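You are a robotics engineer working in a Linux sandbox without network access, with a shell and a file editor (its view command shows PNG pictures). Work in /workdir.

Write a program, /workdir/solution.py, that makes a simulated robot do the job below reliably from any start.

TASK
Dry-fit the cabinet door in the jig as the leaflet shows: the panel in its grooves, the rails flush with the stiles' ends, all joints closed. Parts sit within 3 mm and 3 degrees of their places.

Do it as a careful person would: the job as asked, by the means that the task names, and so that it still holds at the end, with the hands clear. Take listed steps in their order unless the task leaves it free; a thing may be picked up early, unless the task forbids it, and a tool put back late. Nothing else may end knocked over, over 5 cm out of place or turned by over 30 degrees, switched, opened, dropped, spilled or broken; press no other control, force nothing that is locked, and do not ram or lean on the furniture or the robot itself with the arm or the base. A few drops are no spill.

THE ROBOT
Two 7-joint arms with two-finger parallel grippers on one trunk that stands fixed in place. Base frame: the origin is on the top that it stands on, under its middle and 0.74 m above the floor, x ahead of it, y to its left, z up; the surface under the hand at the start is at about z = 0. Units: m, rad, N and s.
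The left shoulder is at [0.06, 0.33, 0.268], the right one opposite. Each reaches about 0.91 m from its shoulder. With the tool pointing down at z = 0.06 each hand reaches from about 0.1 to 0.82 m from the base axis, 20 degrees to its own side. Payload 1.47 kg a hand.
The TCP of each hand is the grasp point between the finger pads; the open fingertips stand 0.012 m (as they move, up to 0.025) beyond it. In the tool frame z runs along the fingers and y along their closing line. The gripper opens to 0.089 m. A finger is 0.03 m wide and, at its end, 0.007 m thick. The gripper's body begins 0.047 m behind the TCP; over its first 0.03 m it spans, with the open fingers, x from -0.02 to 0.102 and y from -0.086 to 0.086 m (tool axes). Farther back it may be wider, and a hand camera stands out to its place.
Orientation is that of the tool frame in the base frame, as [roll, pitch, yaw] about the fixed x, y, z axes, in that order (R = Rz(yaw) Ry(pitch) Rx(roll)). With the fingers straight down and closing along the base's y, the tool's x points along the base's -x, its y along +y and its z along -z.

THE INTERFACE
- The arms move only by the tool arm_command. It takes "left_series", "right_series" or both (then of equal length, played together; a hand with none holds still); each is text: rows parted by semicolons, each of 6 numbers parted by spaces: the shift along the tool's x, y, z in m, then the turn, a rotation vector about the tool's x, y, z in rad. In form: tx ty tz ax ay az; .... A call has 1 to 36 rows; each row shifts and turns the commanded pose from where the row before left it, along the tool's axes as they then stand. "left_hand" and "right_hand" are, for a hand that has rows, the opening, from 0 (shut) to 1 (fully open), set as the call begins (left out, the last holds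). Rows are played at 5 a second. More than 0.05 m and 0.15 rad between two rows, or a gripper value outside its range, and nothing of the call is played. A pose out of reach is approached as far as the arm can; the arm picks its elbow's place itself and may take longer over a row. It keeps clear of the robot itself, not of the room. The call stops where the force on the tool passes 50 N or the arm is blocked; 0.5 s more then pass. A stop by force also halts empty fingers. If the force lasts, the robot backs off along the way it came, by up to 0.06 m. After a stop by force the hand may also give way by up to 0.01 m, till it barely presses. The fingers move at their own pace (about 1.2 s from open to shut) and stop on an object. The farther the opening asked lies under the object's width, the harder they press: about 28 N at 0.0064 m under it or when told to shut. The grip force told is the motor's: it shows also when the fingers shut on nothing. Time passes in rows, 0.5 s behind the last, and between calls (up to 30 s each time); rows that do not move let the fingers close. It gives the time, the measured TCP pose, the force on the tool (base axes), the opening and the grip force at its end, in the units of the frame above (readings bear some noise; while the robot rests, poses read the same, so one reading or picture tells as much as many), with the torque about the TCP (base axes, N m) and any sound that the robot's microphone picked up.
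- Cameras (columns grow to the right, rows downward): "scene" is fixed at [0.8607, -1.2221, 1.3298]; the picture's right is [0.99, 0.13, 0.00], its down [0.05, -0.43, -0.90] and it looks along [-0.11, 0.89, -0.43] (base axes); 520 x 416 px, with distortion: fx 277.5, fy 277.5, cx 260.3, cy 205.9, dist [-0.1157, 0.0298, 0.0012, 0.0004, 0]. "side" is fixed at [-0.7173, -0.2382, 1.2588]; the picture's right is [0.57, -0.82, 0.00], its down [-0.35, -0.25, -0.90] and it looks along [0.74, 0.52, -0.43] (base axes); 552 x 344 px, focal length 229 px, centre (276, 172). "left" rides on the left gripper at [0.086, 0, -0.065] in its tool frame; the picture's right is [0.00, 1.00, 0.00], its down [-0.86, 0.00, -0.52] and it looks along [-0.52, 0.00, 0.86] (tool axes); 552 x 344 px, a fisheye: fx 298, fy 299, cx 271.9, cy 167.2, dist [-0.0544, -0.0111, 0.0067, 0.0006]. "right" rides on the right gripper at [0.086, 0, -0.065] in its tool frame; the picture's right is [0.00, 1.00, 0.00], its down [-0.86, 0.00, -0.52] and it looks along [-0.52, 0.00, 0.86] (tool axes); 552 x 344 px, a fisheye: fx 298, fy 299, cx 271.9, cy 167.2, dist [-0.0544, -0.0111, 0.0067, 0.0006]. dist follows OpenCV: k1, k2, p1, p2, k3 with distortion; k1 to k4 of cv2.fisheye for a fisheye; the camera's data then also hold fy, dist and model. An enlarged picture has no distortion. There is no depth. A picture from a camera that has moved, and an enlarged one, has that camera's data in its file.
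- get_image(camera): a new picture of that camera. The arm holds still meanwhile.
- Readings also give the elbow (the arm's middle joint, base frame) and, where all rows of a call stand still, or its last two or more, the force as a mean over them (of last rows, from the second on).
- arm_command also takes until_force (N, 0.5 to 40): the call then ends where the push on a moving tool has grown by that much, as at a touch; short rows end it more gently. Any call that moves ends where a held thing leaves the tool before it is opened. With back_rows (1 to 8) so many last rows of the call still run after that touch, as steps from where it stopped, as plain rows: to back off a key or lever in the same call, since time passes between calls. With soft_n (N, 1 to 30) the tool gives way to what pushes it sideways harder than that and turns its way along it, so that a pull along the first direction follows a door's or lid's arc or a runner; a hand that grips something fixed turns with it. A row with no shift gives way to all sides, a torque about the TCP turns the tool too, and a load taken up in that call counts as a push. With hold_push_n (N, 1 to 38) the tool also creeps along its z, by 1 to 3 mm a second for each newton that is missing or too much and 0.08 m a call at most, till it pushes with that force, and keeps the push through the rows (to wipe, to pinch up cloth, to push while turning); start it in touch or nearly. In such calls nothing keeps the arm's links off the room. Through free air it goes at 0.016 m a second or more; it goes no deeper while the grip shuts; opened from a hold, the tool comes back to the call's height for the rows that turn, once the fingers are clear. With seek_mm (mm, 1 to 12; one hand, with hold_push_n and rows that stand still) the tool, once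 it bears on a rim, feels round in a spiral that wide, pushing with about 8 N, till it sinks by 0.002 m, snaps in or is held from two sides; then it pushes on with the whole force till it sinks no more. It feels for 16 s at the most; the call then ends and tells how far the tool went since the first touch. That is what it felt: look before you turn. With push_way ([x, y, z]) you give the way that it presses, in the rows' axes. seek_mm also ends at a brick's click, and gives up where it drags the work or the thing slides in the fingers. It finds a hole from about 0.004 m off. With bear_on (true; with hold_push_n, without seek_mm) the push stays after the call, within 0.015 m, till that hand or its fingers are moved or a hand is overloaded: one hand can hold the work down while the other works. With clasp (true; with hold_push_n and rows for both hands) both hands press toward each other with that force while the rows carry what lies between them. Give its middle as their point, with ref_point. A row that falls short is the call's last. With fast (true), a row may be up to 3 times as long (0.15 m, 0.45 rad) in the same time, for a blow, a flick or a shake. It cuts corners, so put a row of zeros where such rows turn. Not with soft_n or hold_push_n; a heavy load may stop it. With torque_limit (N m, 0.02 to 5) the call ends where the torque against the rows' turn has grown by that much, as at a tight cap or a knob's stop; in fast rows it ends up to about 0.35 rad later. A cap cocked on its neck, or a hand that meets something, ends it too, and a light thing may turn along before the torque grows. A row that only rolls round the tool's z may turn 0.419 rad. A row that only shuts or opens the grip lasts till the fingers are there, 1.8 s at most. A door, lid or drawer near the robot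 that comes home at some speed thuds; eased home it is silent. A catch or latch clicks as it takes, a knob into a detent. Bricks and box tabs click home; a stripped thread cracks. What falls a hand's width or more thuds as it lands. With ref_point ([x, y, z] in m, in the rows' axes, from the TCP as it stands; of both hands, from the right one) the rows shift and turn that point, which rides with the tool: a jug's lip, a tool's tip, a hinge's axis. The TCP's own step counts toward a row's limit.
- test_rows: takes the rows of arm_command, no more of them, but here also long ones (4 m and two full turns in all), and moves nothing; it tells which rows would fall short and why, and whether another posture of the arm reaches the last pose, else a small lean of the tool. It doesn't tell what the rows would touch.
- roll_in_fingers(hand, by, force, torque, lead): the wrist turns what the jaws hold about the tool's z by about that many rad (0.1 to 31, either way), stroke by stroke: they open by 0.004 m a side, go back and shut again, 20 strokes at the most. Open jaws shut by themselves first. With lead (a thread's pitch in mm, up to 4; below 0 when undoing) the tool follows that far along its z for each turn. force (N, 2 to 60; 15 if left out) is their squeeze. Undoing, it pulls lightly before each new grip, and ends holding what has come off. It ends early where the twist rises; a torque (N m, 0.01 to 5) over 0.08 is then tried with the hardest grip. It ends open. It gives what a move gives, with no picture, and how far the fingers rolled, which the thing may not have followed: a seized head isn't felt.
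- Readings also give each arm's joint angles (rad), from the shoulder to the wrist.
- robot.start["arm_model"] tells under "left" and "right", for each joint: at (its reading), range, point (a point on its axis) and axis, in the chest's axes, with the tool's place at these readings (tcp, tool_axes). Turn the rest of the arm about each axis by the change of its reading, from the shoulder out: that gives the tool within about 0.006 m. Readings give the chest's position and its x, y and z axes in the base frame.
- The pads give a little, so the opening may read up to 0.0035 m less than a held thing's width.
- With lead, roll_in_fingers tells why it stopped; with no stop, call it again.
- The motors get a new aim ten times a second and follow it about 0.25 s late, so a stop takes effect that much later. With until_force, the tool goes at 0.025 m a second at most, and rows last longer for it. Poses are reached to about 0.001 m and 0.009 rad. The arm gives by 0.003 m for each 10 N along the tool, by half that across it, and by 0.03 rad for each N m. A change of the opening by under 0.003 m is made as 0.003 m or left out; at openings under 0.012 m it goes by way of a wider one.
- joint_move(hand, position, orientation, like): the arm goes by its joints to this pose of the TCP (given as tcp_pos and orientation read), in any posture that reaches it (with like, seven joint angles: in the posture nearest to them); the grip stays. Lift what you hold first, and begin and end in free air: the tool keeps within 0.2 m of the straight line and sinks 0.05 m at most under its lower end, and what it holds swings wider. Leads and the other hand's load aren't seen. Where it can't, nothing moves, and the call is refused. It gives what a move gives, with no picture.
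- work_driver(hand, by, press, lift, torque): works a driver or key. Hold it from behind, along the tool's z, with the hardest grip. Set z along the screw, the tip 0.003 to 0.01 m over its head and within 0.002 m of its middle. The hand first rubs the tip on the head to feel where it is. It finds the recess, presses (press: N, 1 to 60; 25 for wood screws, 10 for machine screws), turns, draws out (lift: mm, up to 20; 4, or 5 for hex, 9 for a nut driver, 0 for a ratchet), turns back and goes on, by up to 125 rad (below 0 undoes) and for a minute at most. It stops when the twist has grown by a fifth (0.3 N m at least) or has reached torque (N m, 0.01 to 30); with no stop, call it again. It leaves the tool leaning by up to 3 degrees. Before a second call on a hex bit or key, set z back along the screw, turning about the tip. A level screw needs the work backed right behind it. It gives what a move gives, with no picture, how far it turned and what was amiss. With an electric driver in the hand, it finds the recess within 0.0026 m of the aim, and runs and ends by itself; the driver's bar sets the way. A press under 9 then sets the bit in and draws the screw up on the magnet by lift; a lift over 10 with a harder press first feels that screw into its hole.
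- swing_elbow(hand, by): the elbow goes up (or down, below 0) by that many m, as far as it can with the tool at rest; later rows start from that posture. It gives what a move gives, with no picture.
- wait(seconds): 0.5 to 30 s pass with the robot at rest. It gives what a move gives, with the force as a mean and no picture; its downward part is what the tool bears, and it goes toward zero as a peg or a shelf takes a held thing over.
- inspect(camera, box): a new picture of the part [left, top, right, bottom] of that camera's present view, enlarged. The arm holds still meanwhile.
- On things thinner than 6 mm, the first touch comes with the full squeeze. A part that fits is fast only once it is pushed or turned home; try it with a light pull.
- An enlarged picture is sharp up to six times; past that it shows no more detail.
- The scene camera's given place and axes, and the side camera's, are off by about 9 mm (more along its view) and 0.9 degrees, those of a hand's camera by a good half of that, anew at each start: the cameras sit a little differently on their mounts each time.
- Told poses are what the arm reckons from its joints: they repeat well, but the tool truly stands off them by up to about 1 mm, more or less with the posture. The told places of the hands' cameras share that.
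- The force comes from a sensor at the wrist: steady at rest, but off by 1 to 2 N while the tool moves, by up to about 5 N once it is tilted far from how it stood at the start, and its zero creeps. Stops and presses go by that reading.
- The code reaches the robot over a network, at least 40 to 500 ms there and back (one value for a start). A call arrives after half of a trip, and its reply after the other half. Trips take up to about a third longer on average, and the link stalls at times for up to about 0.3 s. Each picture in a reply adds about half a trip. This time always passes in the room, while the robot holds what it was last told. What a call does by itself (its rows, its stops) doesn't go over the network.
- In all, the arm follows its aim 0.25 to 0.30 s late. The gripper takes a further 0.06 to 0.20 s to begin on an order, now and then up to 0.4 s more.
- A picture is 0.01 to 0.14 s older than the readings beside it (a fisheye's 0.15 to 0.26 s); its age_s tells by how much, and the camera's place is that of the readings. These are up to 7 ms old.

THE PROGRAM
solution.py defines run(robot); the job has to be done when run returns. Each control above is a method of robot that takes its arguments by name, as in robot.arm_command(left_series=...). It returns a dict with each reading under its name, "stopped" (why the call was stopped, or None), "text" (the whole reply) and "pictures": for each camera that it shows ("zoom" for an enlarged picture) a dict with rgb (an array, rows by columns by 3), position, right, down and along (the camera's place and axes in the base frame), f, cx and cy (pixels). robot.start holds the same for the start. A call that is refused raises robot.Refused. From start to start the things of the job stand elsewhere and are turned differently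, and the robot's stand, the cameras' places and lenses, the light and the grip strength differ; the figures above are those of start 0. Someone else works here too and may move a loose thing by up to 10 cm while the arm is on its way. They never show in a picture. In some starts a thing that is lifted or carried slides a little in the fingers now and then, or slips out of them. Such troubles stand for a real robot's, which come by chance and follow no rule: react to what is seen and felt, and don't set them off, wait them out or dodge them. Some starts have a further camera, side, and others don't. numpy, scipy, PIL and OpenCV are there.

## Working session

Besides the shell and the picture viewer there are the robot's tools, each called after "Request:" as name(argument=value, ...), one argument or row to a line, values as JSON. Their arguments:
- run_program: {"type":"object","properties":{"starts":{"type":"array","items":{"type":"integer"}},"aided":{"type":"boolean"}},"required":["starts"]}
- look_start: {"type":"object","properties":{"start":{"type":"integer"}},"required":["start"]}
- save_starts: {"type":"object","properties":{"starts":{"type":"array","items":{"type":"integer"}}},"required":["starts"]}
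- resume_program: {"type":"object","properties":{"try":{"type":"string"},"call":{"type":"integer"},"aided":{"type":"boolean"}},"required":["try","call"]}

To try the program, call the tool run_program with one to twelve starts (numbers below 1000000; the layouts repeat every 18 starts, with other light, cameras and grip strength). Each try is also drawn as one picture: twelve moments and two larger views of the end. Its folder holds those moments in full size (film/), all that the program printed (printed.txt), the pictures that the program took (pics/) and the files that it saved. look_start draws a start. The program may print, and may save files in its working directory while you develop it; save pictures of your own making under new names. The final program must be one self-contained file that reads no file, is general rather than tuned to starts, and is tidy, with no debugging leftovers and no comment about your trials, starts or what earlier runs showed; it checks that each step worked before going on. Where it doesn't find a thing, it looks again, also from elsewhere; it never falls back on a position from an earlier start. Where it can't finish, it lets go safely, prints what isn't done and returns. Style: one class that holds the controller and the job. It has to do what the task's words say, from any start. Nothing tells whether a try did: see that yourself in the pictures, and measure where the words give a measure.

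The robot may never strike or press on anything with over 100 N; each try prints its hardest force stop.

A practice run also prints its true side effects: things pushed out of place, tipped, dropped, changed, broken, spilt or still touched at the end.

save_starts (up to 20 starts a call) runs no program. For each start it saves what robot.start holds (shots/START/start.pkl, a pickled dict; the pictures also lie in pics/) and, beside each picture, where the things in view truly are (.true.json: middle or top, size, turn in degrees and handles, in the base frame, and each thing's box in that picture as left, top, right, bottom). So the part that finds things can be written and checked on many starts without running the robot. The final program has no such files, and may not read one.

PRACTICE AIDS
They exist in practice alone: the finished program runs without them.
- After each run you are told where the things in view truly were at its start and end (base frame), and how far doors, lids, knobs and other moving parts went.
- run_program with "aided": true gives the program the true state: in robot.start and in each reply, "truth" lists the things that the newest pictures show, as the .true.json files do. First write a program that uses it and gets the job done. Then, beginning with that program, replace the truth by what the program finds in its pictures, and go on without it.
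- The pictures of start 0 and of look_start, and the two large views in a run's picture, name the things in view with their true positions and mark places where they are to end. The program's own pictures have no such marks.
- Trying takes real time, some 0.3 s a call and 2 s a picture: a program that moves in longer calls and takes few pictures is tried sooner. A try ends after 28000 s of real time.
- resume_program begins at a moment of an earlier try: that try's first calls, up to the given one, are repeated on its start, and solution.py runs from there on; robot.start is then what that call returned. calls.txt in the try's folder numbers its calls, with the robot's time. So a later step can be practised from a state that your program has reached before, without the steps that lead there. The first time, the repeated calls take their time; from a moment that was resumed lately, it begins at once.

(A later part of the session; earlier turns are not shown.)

```bash
cd /workdir && cat src/00_head.py src/10_shape.py
```

```text
"""Dry-fit a cabinet door upright in its jig: bottom stile, two rails, panel, top stile.

Poses are 4 x 4 matrices in the base frame. Lengths are in m; shapes are drawn up in mm.
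"""
import itertools
from functools import partial
from types import SimpleNamespace as Record

import cv2
import numpy as np
from scipy.spatial import ConvexHull
from scipy.spatial.distance import cdist
from scipy.spatial.transform import Rotation


def frame(shift=(0, 0, 0), turn=(0, 0, 0)):
    """Pose from a shift and a turn, given as a rotation vector or matrix."""
    pose = np.eye(4)
    pose[:3, :3] = turn if np.ndim(turn) == 2 else Rotation.from_rotvec(turn).as_matrix()
    pose[:3, 3] = shift
    return pose


def motion(pose):
    """Shift and rotation vector of a pose, or of a stack of poses."""
    turn = Rotation.from_matrix(pose[..., :3, :3]).as_rotvec()
    return np.concatenate([pose[..., :3, 3], turn], -1)


def moved(pose, points):
    """Points carried by a pose, or by each of a stack of poses."""
    return points @ np.swapaxes(pose[..., :3, :3], -1, -2) + pose[..., None, :3, 3]


def length(vectors):
    return np.sqrt(np.einsum('...i,...i', vectors, vectors))


def unit(vectors):
    return vectors / (length(vectors)[..., None] + 1e-12)


inverse = np.linalg.inv


class DoorFitter:
    OTHER = {'left': 'right', 'right': 'left'}
    DOWN = np.diag([-1.0, 1, -1])
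    SHEET = frame([0, -0.0965, 0.007], [-np.pi / 6, 0, 0])
    # How far a fit may shift and turn a thing, a camera on its mount, or the camera for one view.
    ON_BENCH = np.array([0.01, 0.01, 0, 0, 0, 0.05])
    LOOSE = np.array([0.005, 0.005, 0.005, 0.1, 0.1, 0.1])
    AT_HAND = np.array([0.001, 0.001, 0.001, 0.001, 0.001, 0.001])
    IN_GRIP = np.array([0.004, 0.0005, 0.004, 0.004, 0.08, 0.004])
    ON_MOUNT = np.array([0.006, 0.006, 0.012, 0.012, 0.012, 0.012])
    IN_VIEW = np.array([0.0015, 0.0015, 0.0015, 0.005, 0.005, 0.005])

    def __init__(self, robot):
        self.robot, self.state = robot, robot.start
        self.random = np.random.default_rng(0)
        self.hand_shapes, self.at_rest, self.relooks, self.bench_views = {}, None, 0, []
        self.arms = {hand: self.build_arm(hand) for hand in self.OTHER}
        self.jig = Record(name='jig', shape=self.jig_shape(), pose=None)
        self.wall = Record(name='rod over the left arm', shape=self.room_shape(), pose=None)
        self.leaflet = Record(name='leaflet', shape=self.leaflet_shape(), pose=None)
        self.bench = Record(shape=self.shape([self.block(0, 800, -700, 800, -50, 0)], 0.5), pose=np.eye(4))
        self.door_height, self.last_seen = 0.11, None
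        self.boards = {hand: Record(shape=shape, pose=None) for hand, shape in zip(('right', 'left'), self.board_shapes())}
        self.stile, self.rail, self.panel = self.part_kinds()
        self.loose, self.fitted = [], []
        # The parts' places in the leaflet's order, and the heights over them at which a part is lined up.
        seats = [('bottom stile', self.stile, frame([0, 0, 0.0485]), [0.095]),
                 ('first rail', self.rail, frame([0.0918, 0, 0.115]), [0.048, 0.014]),
                 ('second rail', self.rail, frame([-0.0918, 0, 0.115], [0, 0, np.pi]), [0.048, 0.014]),
                 ('panel', self.panel, frame([0, 0, 0.114]), [0.099]),
                 ('top stile', self.stile, frame([0, 0, 0.1815], [np.pi, 0, 0]), [0.015])]
        self.seats = [Record(name=name, kind=kind, in_jig=pose, stages=stages, part=None) for name, kind, pose, stages in seats]

    # ------------------------------------------------------------------ shapes

    @staticmethod
    def prism(outline, axis, low, high):
        """The two end faces of a convex outline drawn out along an axis."""
        return np.array([np.insert(np.array(outline, float), axis, end, axis=1) for end in (low, high)]) / 1000

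    def block(self, x0, x1, y0, y1, z0, z1):
        return self.prism([(x0, y0), (x1, y0), (x1, y1), (x0, y1)], 2, z0, z1)

    def shape(self, prisms, step=0.004):
        """A solid of prisms: its faces' planes and points along its sharp edges, with their directions."""
        planes = [np.unique(ConvexHull(p.reshape(-1, 3)).equations.round(7), axis=0) for p in prisms]
        points, ways = [], []
        for ends in prisms:
            for a, b in [*zip(*ends), *zip(ends.reshape(-1, 3), np.roll(ends, 1, 1).reshape(-1, 3))]:
                count = max(1, round(length(b - a) / step))
                points += list(np.linspace(a, b, 2 * count + 1)[1::2])
                ways += [unit(b - a)] * count
        shape = Record(planes=planes, corners=np.vstack([p.reshape(-1, 3) for p in prisms]))
        points, ways = np.array(points), np.array(ways)
        across = unit(np.cross(ways, [0.53, 0.61, 0.59]))
        angles = np.linspace(0, 2 * np.pi, 72, endpoint=False)[:, None, None]
        ring = points + 2e-4 * (np.cos(angles) * across + np.sin(angles) * np.cross(ways, across))
        filled = (self.depth(shape, ring) < 1e-6).mean(0)
        sharp = (np.abs(filled - 0.5) > 0.03) & (filled < 0.97)
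        shape.points, shape.ways = points[sharp], ways[sharp]
        shape.low, shape.high = shape.corners.min(0), shape.corners.max(0)
        return shape

    @staticmethod
    def depth(shape, points):
        """How far points lie outside a shape, at least; negative inside."""
        flat = points.reshape(-1, 3).T
        return np.min([(p[:, :3] @ flat + p[:, 3:]).max(0) for p in shape.planes], 0).reshape(points.shape[:-1])

    @staticmethod
    def hidden(thing, eye, points):
        """Which points the thing hides from the eye."""
        local = moved(inverse(thing.pose), np.vstack([eye, points]))
        hidden = np.zeros(len(points), bool)
        for planes in thing.shape.planes:
            rate = planes[:, :3] @ (local[1:] - local[0]).T + 1e-12
            cut = -(planes[:, :3] @ local[0] + planes[:, 3] + 2e-4)[:, None] / rate
            hidden |= np.where(rate < 0, cut, 0).max(0) < np.where(rate > 0, cut, 1).min(0)
        return hidden

    def jig_shape(self):
        """Steel plate, wooden base, two end posts and four cheeks; x runs along the door."""
        prisms = [self.block(-145, 145, -70, 70, 0, 8), self.block(-145, 145, -50, 50, 8, 20)]
        for a in (1, -1):
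            post = np.array([(121, 20), (145, 20), (145, 110), (125, 110), (121, 102)])
            cheek = np.array([(10, 20), (40, 20), (40, 50), (13, 50), (10, 45.7)])
            prisms.append(self.prism(post * [a, 1], 1, -19, 19))
            prisms += [self.prism(cheek * [b, 1], 0, 50 * a, 110 * a) for b in (1, -1)]
        return self.shape(prisms, 0.006)

    def board_shapes(self):
        """The two boards on which the parts were laid out; their slots run along x."""
        signs = (1, -1)
        cleats = [self.block(70 * a, 110 * a, y * b, (y + 9) * b, 9, 21) for a in signs for b in signs for y in (14.5, 46.5)]
        strips = [self.block(-90, 90, y * b, (y + 11.5) * b, 9, 23) for b in signs for y in (29.5, 49)]
        return (self.shape([self.block(-130, 130, -75, 75, 0, 9), *cleats], 0.006),
                self.shape([self.block(-95, 95, -85, 85, 0, 9), *strips], 0.006))

    def part_kinds(self):
        """The door's parts about their middles, standing as in the jig. A stile's groove is up, a rail's toward -x."""
        tenons = [(3.1, 45), (1.8, 47.3), (-1.8, 47.3), (-3.1, 45), (-3.1, -45), (-1.8, -47.3), (1.8, -47.3), (3.1, -45)]
        stile = [self.block(-120, 120, -9.5, 9.5, -28.5, 18.5)]
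        rail = [self.block(-18.5, 28.5, -9.5, 9.5, -38, 38), self.prism(tenons, 0, -18.5, 28.5)]
        for b in (1, -1):
            stile.append(self.block(-120, 120, 3.55 * b, 9.5 * b, 18.5, 28.5))
            rail.append(self.block(-28.5, -18.5, 3.55 * b, 9.5 * b, -38, 38))
        panel = [self.block(-71.7, 71.7, -2.7, 2.7, -46.7, 46.7)]
        same, about_x, about_y, about_z = [frame(turn=turn) for turn in np.pi * np.eye(4, 3, -1)]
        by_a_tenon = [frame([0, 0, z]) @ turn for z in (0, 0.01, -0.01) for turn in (same, about_z)]
        return (self.kind('stile', stile, (240, 19, 57), [same, about_z], [same, about_x]),
                self.kind('rail', rail, (57, 19, 76), [same, about_x], by_a_tenon),
                self.kind('panel', panel, (144, 6, 94), [same, about_x, about_y, about_z], [same]))

    def kind(self, name, prisms, size, alike, confused):
        """A kind of part. alike are the turns that leave it unchanged, confused the moves that leave it looking much the same."""
        shape = self.shape(prisms)
        marks = [np.linspace(-half, half, 2 * int(half / 0.016) + 3)[1::2] for half in shape.high]
        shape.filling = np.array(list(itertools.product(*marks)))
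        kind = Record(name=name, shape=shape, size=np.array(size) / 1000, alike=np.array(alike), confused=np.array(confused))
        kind.grasps = self.grasps(kind)
        return kind

    def room_shape(self):
        """The bench top ahead of the stud, and the rod with its plate on that stud, from the stud's foot."""
        ring = [(8.6 * np.cos(a), 460 + 8.6 * np.sin(a)) for a in np.arange(4) * np.pi / 2]
        shape = self.shape([self.block(100, 702, -1080, 133, -1, 0), self.block(-25, 25, -1, 4, 420, 500),
                            self.prism(ring, 1, -374, 0)], 0.012)
        real = np.abs(shape.points[:, 0] - 0.1) > 1e-4
        shape.points, shape.ways = shape.points[real], shape.ways[real]
        return shape

    def leaflet_shape(self):
        """The sheet, leaning back toward +y, with its two printed frames."""
        blocks = [self.block(-209, 209, 0, 1, 0, 299), self.block(-200, 200, -0.4, 0, 7.5, 137.5),
                  self.block(-200, 200, -0.4, 0, 138.5, 268)]
        return self.shape([moved(self.SHEET, block) for block in blocks], 0.012)

    @staticmethod
    def fingertip(opening):
        """How far the fingertips stand beyond the TCP: the fingers swing on parallel links."""
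        return np.sqrt(0.055 ** 2 - (opening / 2 - 0.009) ** 2) - 0.030

    def hand_shape(self, opening):
        """Fingers, their links, the gripper's body and the camera, in the tool frame."""
        key = round(opening * 500)
        if key not in self.hand_shapes:
            tip = 1000 * self.fingertip(opening)
            finger = np.array([(0, 0), (7, 0), (33, -56), (33, -68), (0, -68)]) + [key, tip]
            prisms = [self.prism(finger * [a, 1], 0, -15.5, 15.5) for a in (1, -1)]
            prisms += [self.block(-20, 20, -key / 2 - 64, key / 2 + 64, -90, -45),
                       self.block(-40, 40, -52, 52, -200, -77), self.block(40, 103, -20, 20, -120, -46),
                       self.block(-75, -40, -25, 25, -125, -77)]
            self.hand_shapes[key] = self.shape(prisms, 0.005)
        return self.hand_shapes[key]

    def hand(self, hand):
        return Record(shape=self.hand_shape(self.state[hand + '_grip_width']), pose=self.tool(hand))
```

```bash
cd /workdir && cat src/20_arm.py src/30_look.py
```

```text
    # ------------------------------------------------------------------ arms

    # Joint ranges that keep well off the stops and keep the hand off its own forearm.
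    LOW = np.array([-2.5, -1.7, -2.5, 0.6, -2.3, 0.0, -2.75])
    HIGH = np.array([2.5, 1.7, 2.5, 2.65, 2.3, 2.55, 2.75])
    # Each link is the hull of a few balls (x, y, z, radius): right arm, all joints at zero.
    LINKS = [[(0, 75, 270, 50), (0, 73, 375, 50), (0, 0, 385, 47)],
             [(0, 0, 440, 43), (0, 0, 498, 42), (47, 35, 564, 38), (53, -40, 560, 41)],
             [(53, -73, 560, 40), (-26, -72, 646, 39), (-25, 0, 642, 43), (-25, 0, 715, 43)],
             [(-25, 0, 745, 42), (-25, -50, 830, 32), (-25, -53, 903, 37)],
             [(-25, 25, 903, 37), (-25, -20, 903, 37), (-101, 0, 893, 38), (-101, 0, 960, 40)],
             [(-101, 0, 1000, 40), (-101, 0, 1080, 40)]]
    # Fingers and camera as balls in the tool frame.
    HAND = [(0, 57, -60, 32), (0, -57, -60, 32), (0, 50, -20, 24), (0, -50, -20, 24), (0, 40, 5, 22),
            (0, -40, 5, 22), (0, 0, 5, 24), (88, 0, -68, 26), (60, 0, -100, 18), (-45, 0, -90, 30)]

    def build_arm(self, hand):
        """Screw axes and collision balls of an arm, with all its joints at zero."""
        told = self.robot.start['arm_model'][hand]
        undo, screws = frame([0, 0, 0.268]), []
        for point, axis, angle in zip(told['point'], unit(np.array(told['axis'])), told['at']):
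            point, axis = moved(undo, np.array([point]))[0], undo[:3, :3] @ axis
            screw = np.zeros((4, 4))
            screw[:3] = np.c_[np.cross(np.eye(3), axis), np.cross(point, axis)]
            screws.append(screw)
            undo = frame(point, -axis * angle) @ frame(-point) @ undo
        axes = Rotation.from_matrix(np.transpose(told['tool_axes'])).as_matrix()
        tool = undo @ frame(told['tcp'], axes)
        side = 1 if hand == 'left' else -1
        foot = np.array([0.06, 0.33 * side, 0])
        balls = []
        for corners in self.LINKS:
            corners = np.array(corners) / 1000 * [1, -side, 1, 1] + np.r_[foot, 0]
            between = [np.linspace(a, b, int(length(a - b) / 0.025) + 2)[1:-1]
                       for a, b in itertools.combinations(corners, 2)]
            balls.append(np.vstack([corners, *between]))
        return Record(hand=hand, screws=np.array(screws), tool=tool, foot=foot, balls=balls,
                      elbow=foot + [[0.0525, 0, 0.561]], load=None, rest=None, mount=Record(pose=np.eye(4)))

    def joints(self, hand):
        return np.array(self.state[hand + '_joint angles'])

    def tool(self, hand):
        turn = Rotation.from_euler('xyz', self.state[hand + '_orientation']).as_matrix()
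        return frame(self.state[hand + '_tcp_pos'], turn)

    def links(self, hand, postures):
        """How each link is displaced from the zero posture: [posture, link, 4, 4]."""
        screws, angles = self.arms[hand].screws, np.atleast_2d(postures)[..., None, None]
        links = np.eye(4) + np.sin(angles) * screws + (1 - np.cos(angles)) * (screws @ screws)
        for i in range(1, 7):
            links[:, i] = links[:, i - 1] @ links[:, i]
        return links

    def forward(self, hand, postures):
        """Tool poses and Jacobians, with turns weighted by 0.3 m."""
        arm, links = self.arms[hand], self.links(hand, postures)
        tools = links[:, 6] @ arm.tool
        axes = np.einsum('bnij,nj->bni', links[..., :3, :3], arm.screws[:, [2, 0, 1], [1, 2, 0]])
        shifts = np.einsum('bnij,nj->bni', links[..., :3, :3], arm.screws[:, :3, 3])
        shifts += np.cross(axes, tools[:, None, :3, 3] - links[..., :3, 3])
        return tools, np.concatenate([shifts, 0.3 * axes], 2).transpose(0, 2, 1)

    def elbow_height(self, hand, postures):
        return moved(self.links(hand, postures)[:, 2], self.arms[hand].elbow)[:, 0, 2]

    def swivel(self, hand, postures):
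        """The joint motion that leaves the tool at rest, the elbow's rise along it, the arm's ease."""
        _, gains, ways = np.linalg.svd(self.forward(hand, postures)[1])
        way = ways[:, 6]
        rise = (self.elbow_height(hand, postures + 1e-3 * way) - self.elbow_height(hand, postures - 1e-3 * way)) / 2e-3
        return way, rise, gains[:, 5]

    def reach(self, hand, postures, tools, rounds):
        """Bring postures to tool poses by the least joint motion, as the rows do."""
        for _ in range(rounds):
            now, jacobian = self.forward(hand, postures)
            turn = motion(tools @ inverse(now))[:, 3:]
            miss = np.c_[(tools - now)[:, :3, 3], 0.3 * turn]
            across = jacobian.transpose(0, 2, 1)
            step = (across @ np.linalg.solve(jacobian @ across + 2e-5 * np.eye(6), miss[..., None]))[..., 0]
            postures = postures + step / np.maximum(1, length(step) / 0.5)[:, None]
        return postures, length(miss)

    def predict(self, hand, posture, tools):
        """The postures that rows through these tool poses lead to; None if one is out of reach."""
        postures = [posture[None]]
        for tool in tools:
            posture, miss = self.reach(hand, postures[-1], tool, 4)
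            if miss[0] > 0.002:
                return None
            postures.append(posture)
        return np.vstack(postures)

    def body(self, hand, postures):
        """The balls' middles [posture, link, ball, 3] and radii [link, ball]. The last link is the hand with its load."""
        arm, links = self.arms[hand], self.links(hand, postures)
        grip = np.array(self.HAND) / 1000
        if arm.load:
            middles = moved(arm.load.in_hand, arm.load.shape.filling)
            grip = np.r_[grip, np.c_[middles, np.full(len(middles), 0.02)]]
        balls = np.array([np.resize(some, (32, 4)) for some in [*arm.balls, grip]])
        return moved(np.concatenate([links[:, 1:], links[:, 6:] @ arm.tool], 1), balls[..., :3]), balls[..., 3]

    @staticmethod
    def box(low, high, pose=np.eye(4), rounding=0.0):
        low, high = np.array(low), np.array(high)
        return Record(into=inverse(pose @ frame((low + high) / 2)), half=(high - low) / 2, rounding=rounding)

    @staticmethod
    def distance(box, points):
        out = np.abs(points @ box.into[:3, :3].T + box.into[:3, 3]) - box.half
        deepest = np.maximum(np.maximum(out[..., 0], out[..., 1]), out[..., 2])
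        return length(np.maximum(out, 0)) + np.minimum(deepest, 0) - box.rounding

    def gaps(self, hand, postures, low=False, other=None):
        """Room between each link and each obstacle: [posture, pair].

        Gaps count for more near the shoulder, where a link strays less from its plan. Unless low,
        the hand has to stay above the work. other is the other arm's posture, by default its present one.
        """
        peer, foot = self.OTHER[hand], self.arms[hand].foot
        middles, radii = self.body(hand, postures)
        centres = middles.mean(2)
        sizes = (length(middles[0] - centres[0, :, None]) + radii).max(1)
        peer_middles, peer_radii = self.body(peer, self.joints(peer) if other is None else other)

        def to_peer(points):
            apart = cdist(points.reshape(-1, 3), peer_middles.reshape(-1, 3)) - peer_radii.ravel()
            return apart.min(1).reshape(points.shape[:-1])

        boxes = [self.box(foot, foot + [0, 0, 0.3], rounding=0.1), *self.work_space(), *self.fixtures()]
        gaps = []
        for distance in [*(partial(self.distance, box) for box in boxes), to_peer]:
            near = np.nonzero(distance(centres) - sizes < 0.06)
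            gaps.append(np.full(centres.shape[:2], 0.06))
            gaps[-1][near] = (distance(middles[near]) - radii[near[1]]).min(1, initial=0.06)
        gaps = np.stack(gaps, 2)
        gaps[:, :4, 0] = 1
        if low:
            gaps[:, 5:, 1:3] = 1
            gaps[:, 5:, -2] = gaps[:, 6, -1] = 1
        gaps[:, 0] *= 5
        gaps[:, 1] *= 1.5
        return gaps.reshape(len(gaps), -1)

    def strain(self, hand, postures, **where):
        """Terms that grow as a posture nears an obstacle, a joint stop or a singularity."""
        postures = np.atleast_2d(postures)
        gaps = self.gaps(hand, postures, **where)
        tight = np.maximum(1 - gaps / 0.06, 0) ** 2 + 3 * np.maximum(1 - gaps / 0.02, 0) ** 2
        over = np.maximum(np.maximum(self.LOW - postures, postures - self.HIGH) + 0.15, 0)
        stiff = np.maximum(0.06 - self.swivel(hand, postures)[2], 0)
        return np.c_[12 * tight, 8 * over, 60 * stiff]

    def allowed(self, hand, postures):
        """Which postures are in range, with the left elbow ahead of the rod and no shoulder beyond the leaflet's corner."""
        turns = np.linspace(self.joints(hand), postures, 7).reshape(-1, 7)
        shoulder = self.arms[hand].balls[0][:1]
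        room = self.distance(self.fixtures()[-1], moved(self.links(hand, turns)[:, 0], shoulder[:, :3])) - shoulder[0, 3]
        return (np.all((postures > self.LOW) & (postures < self.HIGH), 1) & ((postures[:, 1] > 0.05) | (hand == 'right'))
                & (room.reshape(7, -1).min(0) > min(0.003, room[0, 0] - 0.003)))

    def posture_for(self, hand, tool, **where):
        """The easiest posture that holds the tool at this pose, with its cost; (None, inf) if none does."""
        arm = self.arms[hand]
        wrist = tool[:3, 3] - 0.25 * tool[:3, 2] - arm.foot - [0, 0, 0.268]
        if length(wrist) > 0.71:
            return None, np.inf
        sense = arm.screws[0, 1, 0]
        bearing = np.arctan2(wrist[1], wrist[0]) * sense
        seeds = np.array([[bearing + a, 0.4 + 0.3 * abs(a), -a, 1.6, 0.4 * a, 1.3, 0]
                          for a in np.linspace(-1.6, 1.6, 17)])
        local = inverse(self.forward(hand, seeds)[0]) @ tool
        roll = np.arctan2(local[:, 1, 0] - local[:, 0, 1], local[:, 0, 0] + local[:, 1, 1])
        seeds[:, 6] = roll * np.sign(arm.screws[6, [2, 0, 1], [1, 2, 0]] @ arm.tool[:3, 2])
        postures, miss = self.reach(hand, seeds, tool, 12)
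        postures[:, 6] = (postures[:, 6] + np.pi) % (2 * np.pi) - np.pi
        postures = postures[(miss < 5e-4) & self.allowed(hand, postures)]
        if len(postures):
            postures = postures[self.gaps(hand, postures, **where).min(1) > 0.018]
        if not len(postures):
            return None, np.inf
        cost = length(self.strain(hand, postures, **where)) + 1.5 * postures[:, 2] ** 2
        return postures[cost.argmin()], cost.min()

    def posture_before(self, hand, tools, **where):
        """The posture at the first of these poses from which rows lead down through the rest, and its cost."""
        posture, cost = self.posture_for(hand, tools[-1], low=True, **where)
        way = None if posture is None else self.predict(hand, posture, self.line(tools[::-1]))
        if way is None or not self.allowed(hand, way).all():
            return None, np.inf
        if min(self.gaps(hand, way, low=True, **where).min(), self.gaps(hand, way[-1], **where).min()) < 0.012:
            return None, np.inf
        return way[-1], cost + length(self.strain(hand, way, low=True, **where)).max()

    # ------------------------------------------------------------------ planning

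    @staticmethod
    def spaced(path, step):
        """The same path through joint space, with evenly spaced nodes."""
        path = np.asarray(path)
        run = np.r_[0, np.cumsum(length(np.diff(path, axis=0) * [1, 1.5, 1, 1, 0.6, 0.6, 0.4]))]
        marks = np.linspace(0, run[-1], int(run[-1] / step) + 2)
        return np.transpose([np.interp(marks, run, angles) for angles in path.T])

    def explore(self, hand, start, goal):
        """A free path between two postures: trees grow from both till they meet."""
        trees = []
        for root in (start, goal):
            nodes = [root]
            while self.gaps(hand, nodes[-1]).min() < 0.02 and len(nodes) < 25:
                tries = nodes[-1] + self.random.normal(0, 0.012, (60, 7))
                nodes.append(tries[length(self.strain(hand, tries)).argmin()])
            trees.append(Record(nodes=nodes, parents=list(range(-1, len(nodes) - 1))))

        def grow(tree, aim, need):
            last = length((np.array(tree.nodes) - aim) * [1, 1.5, 0.8, 0.8, 0.3, 0.3, 0.1]).argmin()
            line = self.spaced([tree.nodes[last], aim], 0.05)[1:]
            for piece in np.array_split(line, (len(line) + 3) // 4):
                if self.gaps(hand, piece).min() < need:
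                    return False
                tree.nodes.append(piece[-1])
                tree.parents.append(last)
                last = len(tree.nodes) - 1
            return True

        def branch(tree, node):
            return (branch(tree, tree.parents[node]) if tree.parents[node] >= 0 else []) + [tree.nodes[node]]

        for attempt in range(6000):
            need = max(0.015 - attempt * 4e-6, 0.003)
            one, other = trees[attempt % 2], trees[1 - attempt % 2]
            count = len(one.nodes)
            if attempt:
                near = one.nodes[self.random.integers(count)]
                aim = near + self.random.uniform(0, 0.5) * (other.nodes[0] - near) + self.random.normal(0, 0.6, 7)
                grow(one, np.clip(aim, self.LOW + 0.3, self.HIGH - 0.3), need)
            if (len(one.nodes) > count or not attempt) and grow(other, one.nodes[-1], need):
                return np.array(branch(trees[0], -1) + branch(trees[1], -1)[::-1])
        raise RuntimeError(f'the {hand} arm has no free way')

    def ease(self, hand, path, rounds):
        """Pull a path short, away from obstacles, and into motions that rows and elbow swings can make."""
        def terms(paths):
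            steps = np.diff(paths, axis=1).reshape(-1, 7)
            middles = (paths[:, 1:] + paths[:, :-1]).reshape(-1, 7) / 2
            way, rise, _ = self.swivel(hand, middles)
            swing = way * (np.sum(way * steps, 1) * (1.5 + 25 * np.exp(-(rise / 0.03) ** 2)))[:, None]
            strain = self.strain(hand, middles) * np.sqrt(length(steps) ** 2 + 1e-4)[:, None]
            return np.c_[steps * [1, 1.5, 1, 1, 0.6, 0.6, 0.4], swing, strain].reshape(len(paths), len(path) - 1, -1)

        for turn in range(rounds):
            path = self.spaced(path, 0.12) if turn % 5 == 0 else path
            count = len(path)
            if count < 3:
                break
            nudged = np.tile(path, (15, 1, 1))
            for k in range(14):
                nudged[k, k // 7::2, k % 7] += 1e-4
            values = terms(nudged)
            slopes = ((values[:14] - values[14]) / 1e-4).transpose(1, 0, 2)
            curve, pull = np.zeros((7 * count, 7 * count)), np.zeros(7 * count)
            for i, slope in enumerate(slopes):
                slope, span = np.roll(slope, 7 * (i % 2), 0), slice(7 * i, 7 * i + 14)
                curve[span, span] += slope @ slope.T
                pull[span] += slope @ values[14, i]
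            tries = np.tile(path, (7, 1, 1))
            for trial, damping in zip(tries, (0.03, 0.2, 1, 5, 30, 300)):
                step = np.linalg.solve(curve[7:-7, 7:-7] + damping * np.eye(7 * count - 14), pull[7:-7])
                trial[1:-1] -= step.reshape(-1, 7) / max(1, np.abs(step).max() / 0.2)
            costs = (terms(tries) ** 2).sum((1, 2))
            path = tries[costs.argmin()]
            if costs.min() > 0.997 * costs[-1]:
                break
        return self.spaced(path, 0.06)

    def plan(self, hand, goal):
        """A path to a posture: the straight one where that is well clear."""
        path = self.spaced([self.joints(hand), goal], 0.06)
        expected = self.predict(hand, path[0], self.forward(hand, path[1:])[0])
        if expected is None or length(expected[-1] - goal) > 0.5 or self.gaps(hand, expected).min() < 0.045:
            return self.ease(hand, self.explore(hand, path[0], goal), 80)
        return expected

    # ------------------------------------------------------------------ moving

    @staticmethod
    def line(poses, step=0.03):
        """Poses along straight lines between the given ones, a row apart; the first is left out."""
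        out = []
        for a, b in zip(poses, poses[1:]):
            move = motion(inverse(a) @ b)
            count = int(max(length(move[:3]) / step, length(move[3:]) / (4 * step))) + 1
            out += [a @ frame(move[:3] * k / count, move[3:] * k / count) for k in range(1, count + 1)]
        return out

    def play(self, hand, poses, step=0.03, opening=None, **options):
        """Take the tool from where it stands through the poses. Returns why it stopped early, or None."""
        poses = [self.tool(hand), *poses]
        poses = np.array(poses[:1] + self.line(poses, step))
        rows = motion(inverse(poses[:-1]) @ poses[1:])
        if opening is not None:
            options[hand + '_hand'] = float(np.clip(opening / 0.089, 0, 1))
        for first in range(0, len(rows), 36):
            options[hand + '_series'] = ';'.join(' '.join(f'{v:.6f}' for v in row) for row in rows[first:first + 36])
            self.state = self.robot.arm_command(**options)
            self.check_grips()
            if self.state['stopped']:
                return self.state['stopped']
        return None

    def swing(self, hand, aim):
        """Swing the elbow toward a posture, where its height tells the way."""
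        now = self.joints(hand)
        way = self.swivel(hand, now[None])[0][0]
        arc = now + np.linspace(0, way @ (aim - now), 5)[:, None] * way
        arc = self.reach(hand, arc, self.forward(hand, now)[0][0], 3)[0]
        rises = np.diff(self.elbow_height(hand, arc))
        rise = rises[np.cumprod(rises * rises[0] > 0) > 0].sum()
        if abs(rise) > 0.002 and abs(rises[0]) > 0.012 * length(arc[1] - arc[0]):
            self.state = self.robot.swing_elbow(hand=hand, by=float(rise))

    def travel(self, hand, goal):
        self.follow(hand, self.plan(hand, goal))

    def rejoin(self, hand, path, rounds):
        """Bend the beginning of a path to where the arm truly is."""
        return np.vstack([self.ease(hand, np.vstack([self.joints(hand), path[:35]]), rounds), path[35:]])

    def follow(self, hand, path):
        """Go along a path of postures, in pieces short enough for the elbow to keep to it."""
        least, setbacks, came = 1, 0, [self.tool(hand)]
        for _ in range(200):
            tools, expected = self.forward(hand, path[:60])[0], path[:1]
            for tool in tools[1:]:
                expected = np.r_[expected, self.reach(hand, expected[-1:], tool, 3)[0]]
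            room, steps = self.gaps(hand, expected).min(1), np.arange(len(tools))
            stray = length(self.body(hand, expected)[0] - self.body(hand, path[:60])[0])[:, 1].max(1) + 0.001 * steps
            safe = ((stray < 0.4 * room) | (steps <= least)) & (room > min(0.006, room[0] - 5e-4))
            count = np.cumprod(safe).sum() - 1
            if count and not self.play(hand, tools[1:count + 1]):
                self.swing(hand, path[count])
                if count == len(path) - 1:
                    return
                came += list(tools[1:count + 1])
                least = least + 1 if length(self.joints(hand) - path[0]) < 0.1 else 1
                path = self.rejoin(hand, path[count + 1:], 4)
                continue
            got = length(expected[:count + 1] - self.joints(hand)).argmin()
            came += list(tools[1:got + 1])
            self.play(hand, came[:-8:-1], 0.015)
            came, setbacks = came[:-6] or came[:1], setbacks + 1
            if setbacks > 3:
                break
            path = self.rejoin(hand, path[got:], 60)
        raise RuntimeError(f'the {hand} arm does not get through')

    def fixtures(self):
        """Boxes round what stands near the arms: the camera mast, the room and, last, the leaflet."""
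        boxes = [self.box([0, 0, -0.15], [0, 0, 0.59], frame([0, 0, 0.15], [0, -0.274, 0]), 0.02),
                 self.box([-0.11, -0.04, 0.78], [-0.11, 0.04, 0.78], rounding=0.05)]
        if self.wall.pose is not None:
            at = self.wall.pose
            rod = self.box([0, -0.366, 0.46], [0, 0, 0.46], at, 0.009)
            stud = self.box([-0.045, 0.003, 0], [0.045, 0.05, 2], at)
            lamp = self.box([-0.125, -0.037, 0.45], [0.125, 0.037, 0.73], at @ frame([-0.354, -0.203, 0], [0, 0, 2.065]))
            beyond = [([-0.05, 0.41, 0], [0.05, 2, 2]), ([0, 0.5, 0], [1, 2, 2]), ([-1, -2, 0], [-0.31, 2, 2])]
            boxes += [rod, stud, lamp] + [self.box(low, high, at) for low, high in beyond]
        if self.leaflet.pose is not None:
            boxes.append(self.box([-0.21, 0, 0], [0.21, 0.002, 0.297], self.leaflet.pose @ self.SHEET, 0.009))
        else:
            boxes.append(self.box([0.13, -0.25, 0], [0.33, 0.25, 0.265]))
        return boxes

    def work_space(self):
        """Two boxes that a travelling hand stays out of: the loose parts' and the door's."""
        loose = self.box([0.2, -0.8, -0.1], [0.8, 0.9, 0.11])
        if self.jig.pose is None:
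            return [loose, loose]
        return [loose, self.box([-0.125, -0.012, 0], [0.125, 0.012, self.door_height], self.jig.pose)]

    # ------------------------------------------------------------------ looking

    def picture(self, hand, target, half_angle):
        """An enlarged picture from a hand's camera, centred on a point."""
        if self.state is not self.at_rest:
            self.state = self.at_rest = self.robot.wait(seconds=0.5)
        x, y, z = moved(inverse(self.tool(hand)), np.array([target]))[0] - [0.086, 0, -0.065]
        ray = unit(np.array([y, -0.855 * x - 0.518 * z, -0.518 * x + 0.855 * z]))
        half = min(298 * half_angle, 166)
        middle = np.clip([272, 167] + 298 * np.arccos(ray[2]) * unit(ray[:2]), half, np.array([552, 344]) - half)
        box = [int(v) for v in np.r_[middle - half, middle + half]]
        return self.make_view(hand, self.robot.inspect(camera=hand, box=box)['pictures']['zoom'])

    def aim(self, hand, target, offsets, upright=False):
        """Bring a camera to target + the first offset that it can reach, facing the target. Returns whether it could.

        With upright the camera leads on the far side of the hand, so that views from all round also roll it round.
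        """
        now = self.joints(hand)
        for offset in offsets:
            ray = unit(-offset)
            across = unit(np.cross([1e-3, 0, 1], ray))
            facing = frame(target + offset, np.c_[np.cross(across, ray), across, ray])
            best, least = None, np.inf
            for roll in np.arange(-3, 5) * np.pi / 4:
                tool = facing @ frame(turn=[0, 0, roll]) @ frame(turn=[0, 0.33, 0]) @ frame([-0.086, 0, 0.065])
                posture, cost = self.posture_for(hand, tool)
                if posture is not None:
                    cost += 3 * abs(roll) if upright else length(posture - now)
                    best, least = (posture, cost) if cost < least else (best, least)
            if best is not None:
                self.travel(hand, best)
                return True
        return False

    def change_of_view(self):
        """A turn about the vertical, so that each new look after a failure is from somewhere else."""
        return frame(turn=[0, 0, 0.55 * np.sin(1.9 * self.relooks)])[:3, :3]

    def views_of(self, hand, target, offsets, half_angle=0.5, upright=False):
        """Pictures of a point from about these offsets, as far as the hand gets there."""
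        views, spreads = [], np.array([0, 0.1, 0.1, 0.15, 0.15, 0.2, 0.2, 0.25, 0.3, 0.3, 0.4, 0.4])
        for offset in np.array(offsets) @ self.change_of_view():
            near = offset + self.random.normal(0, length(offset), (12, 3)) * [1, 1, 0.4] * spreads[:, None]
            if self.aim(hand, np.array(target, float), near, upright):
                views.append(self.picture(hand, target, half_angle))
        if len(views) < min(2, len(offsets) - 1):
            raise RuntimeError(f'the {hand} hand cannot get its camera into place')
        return views
```

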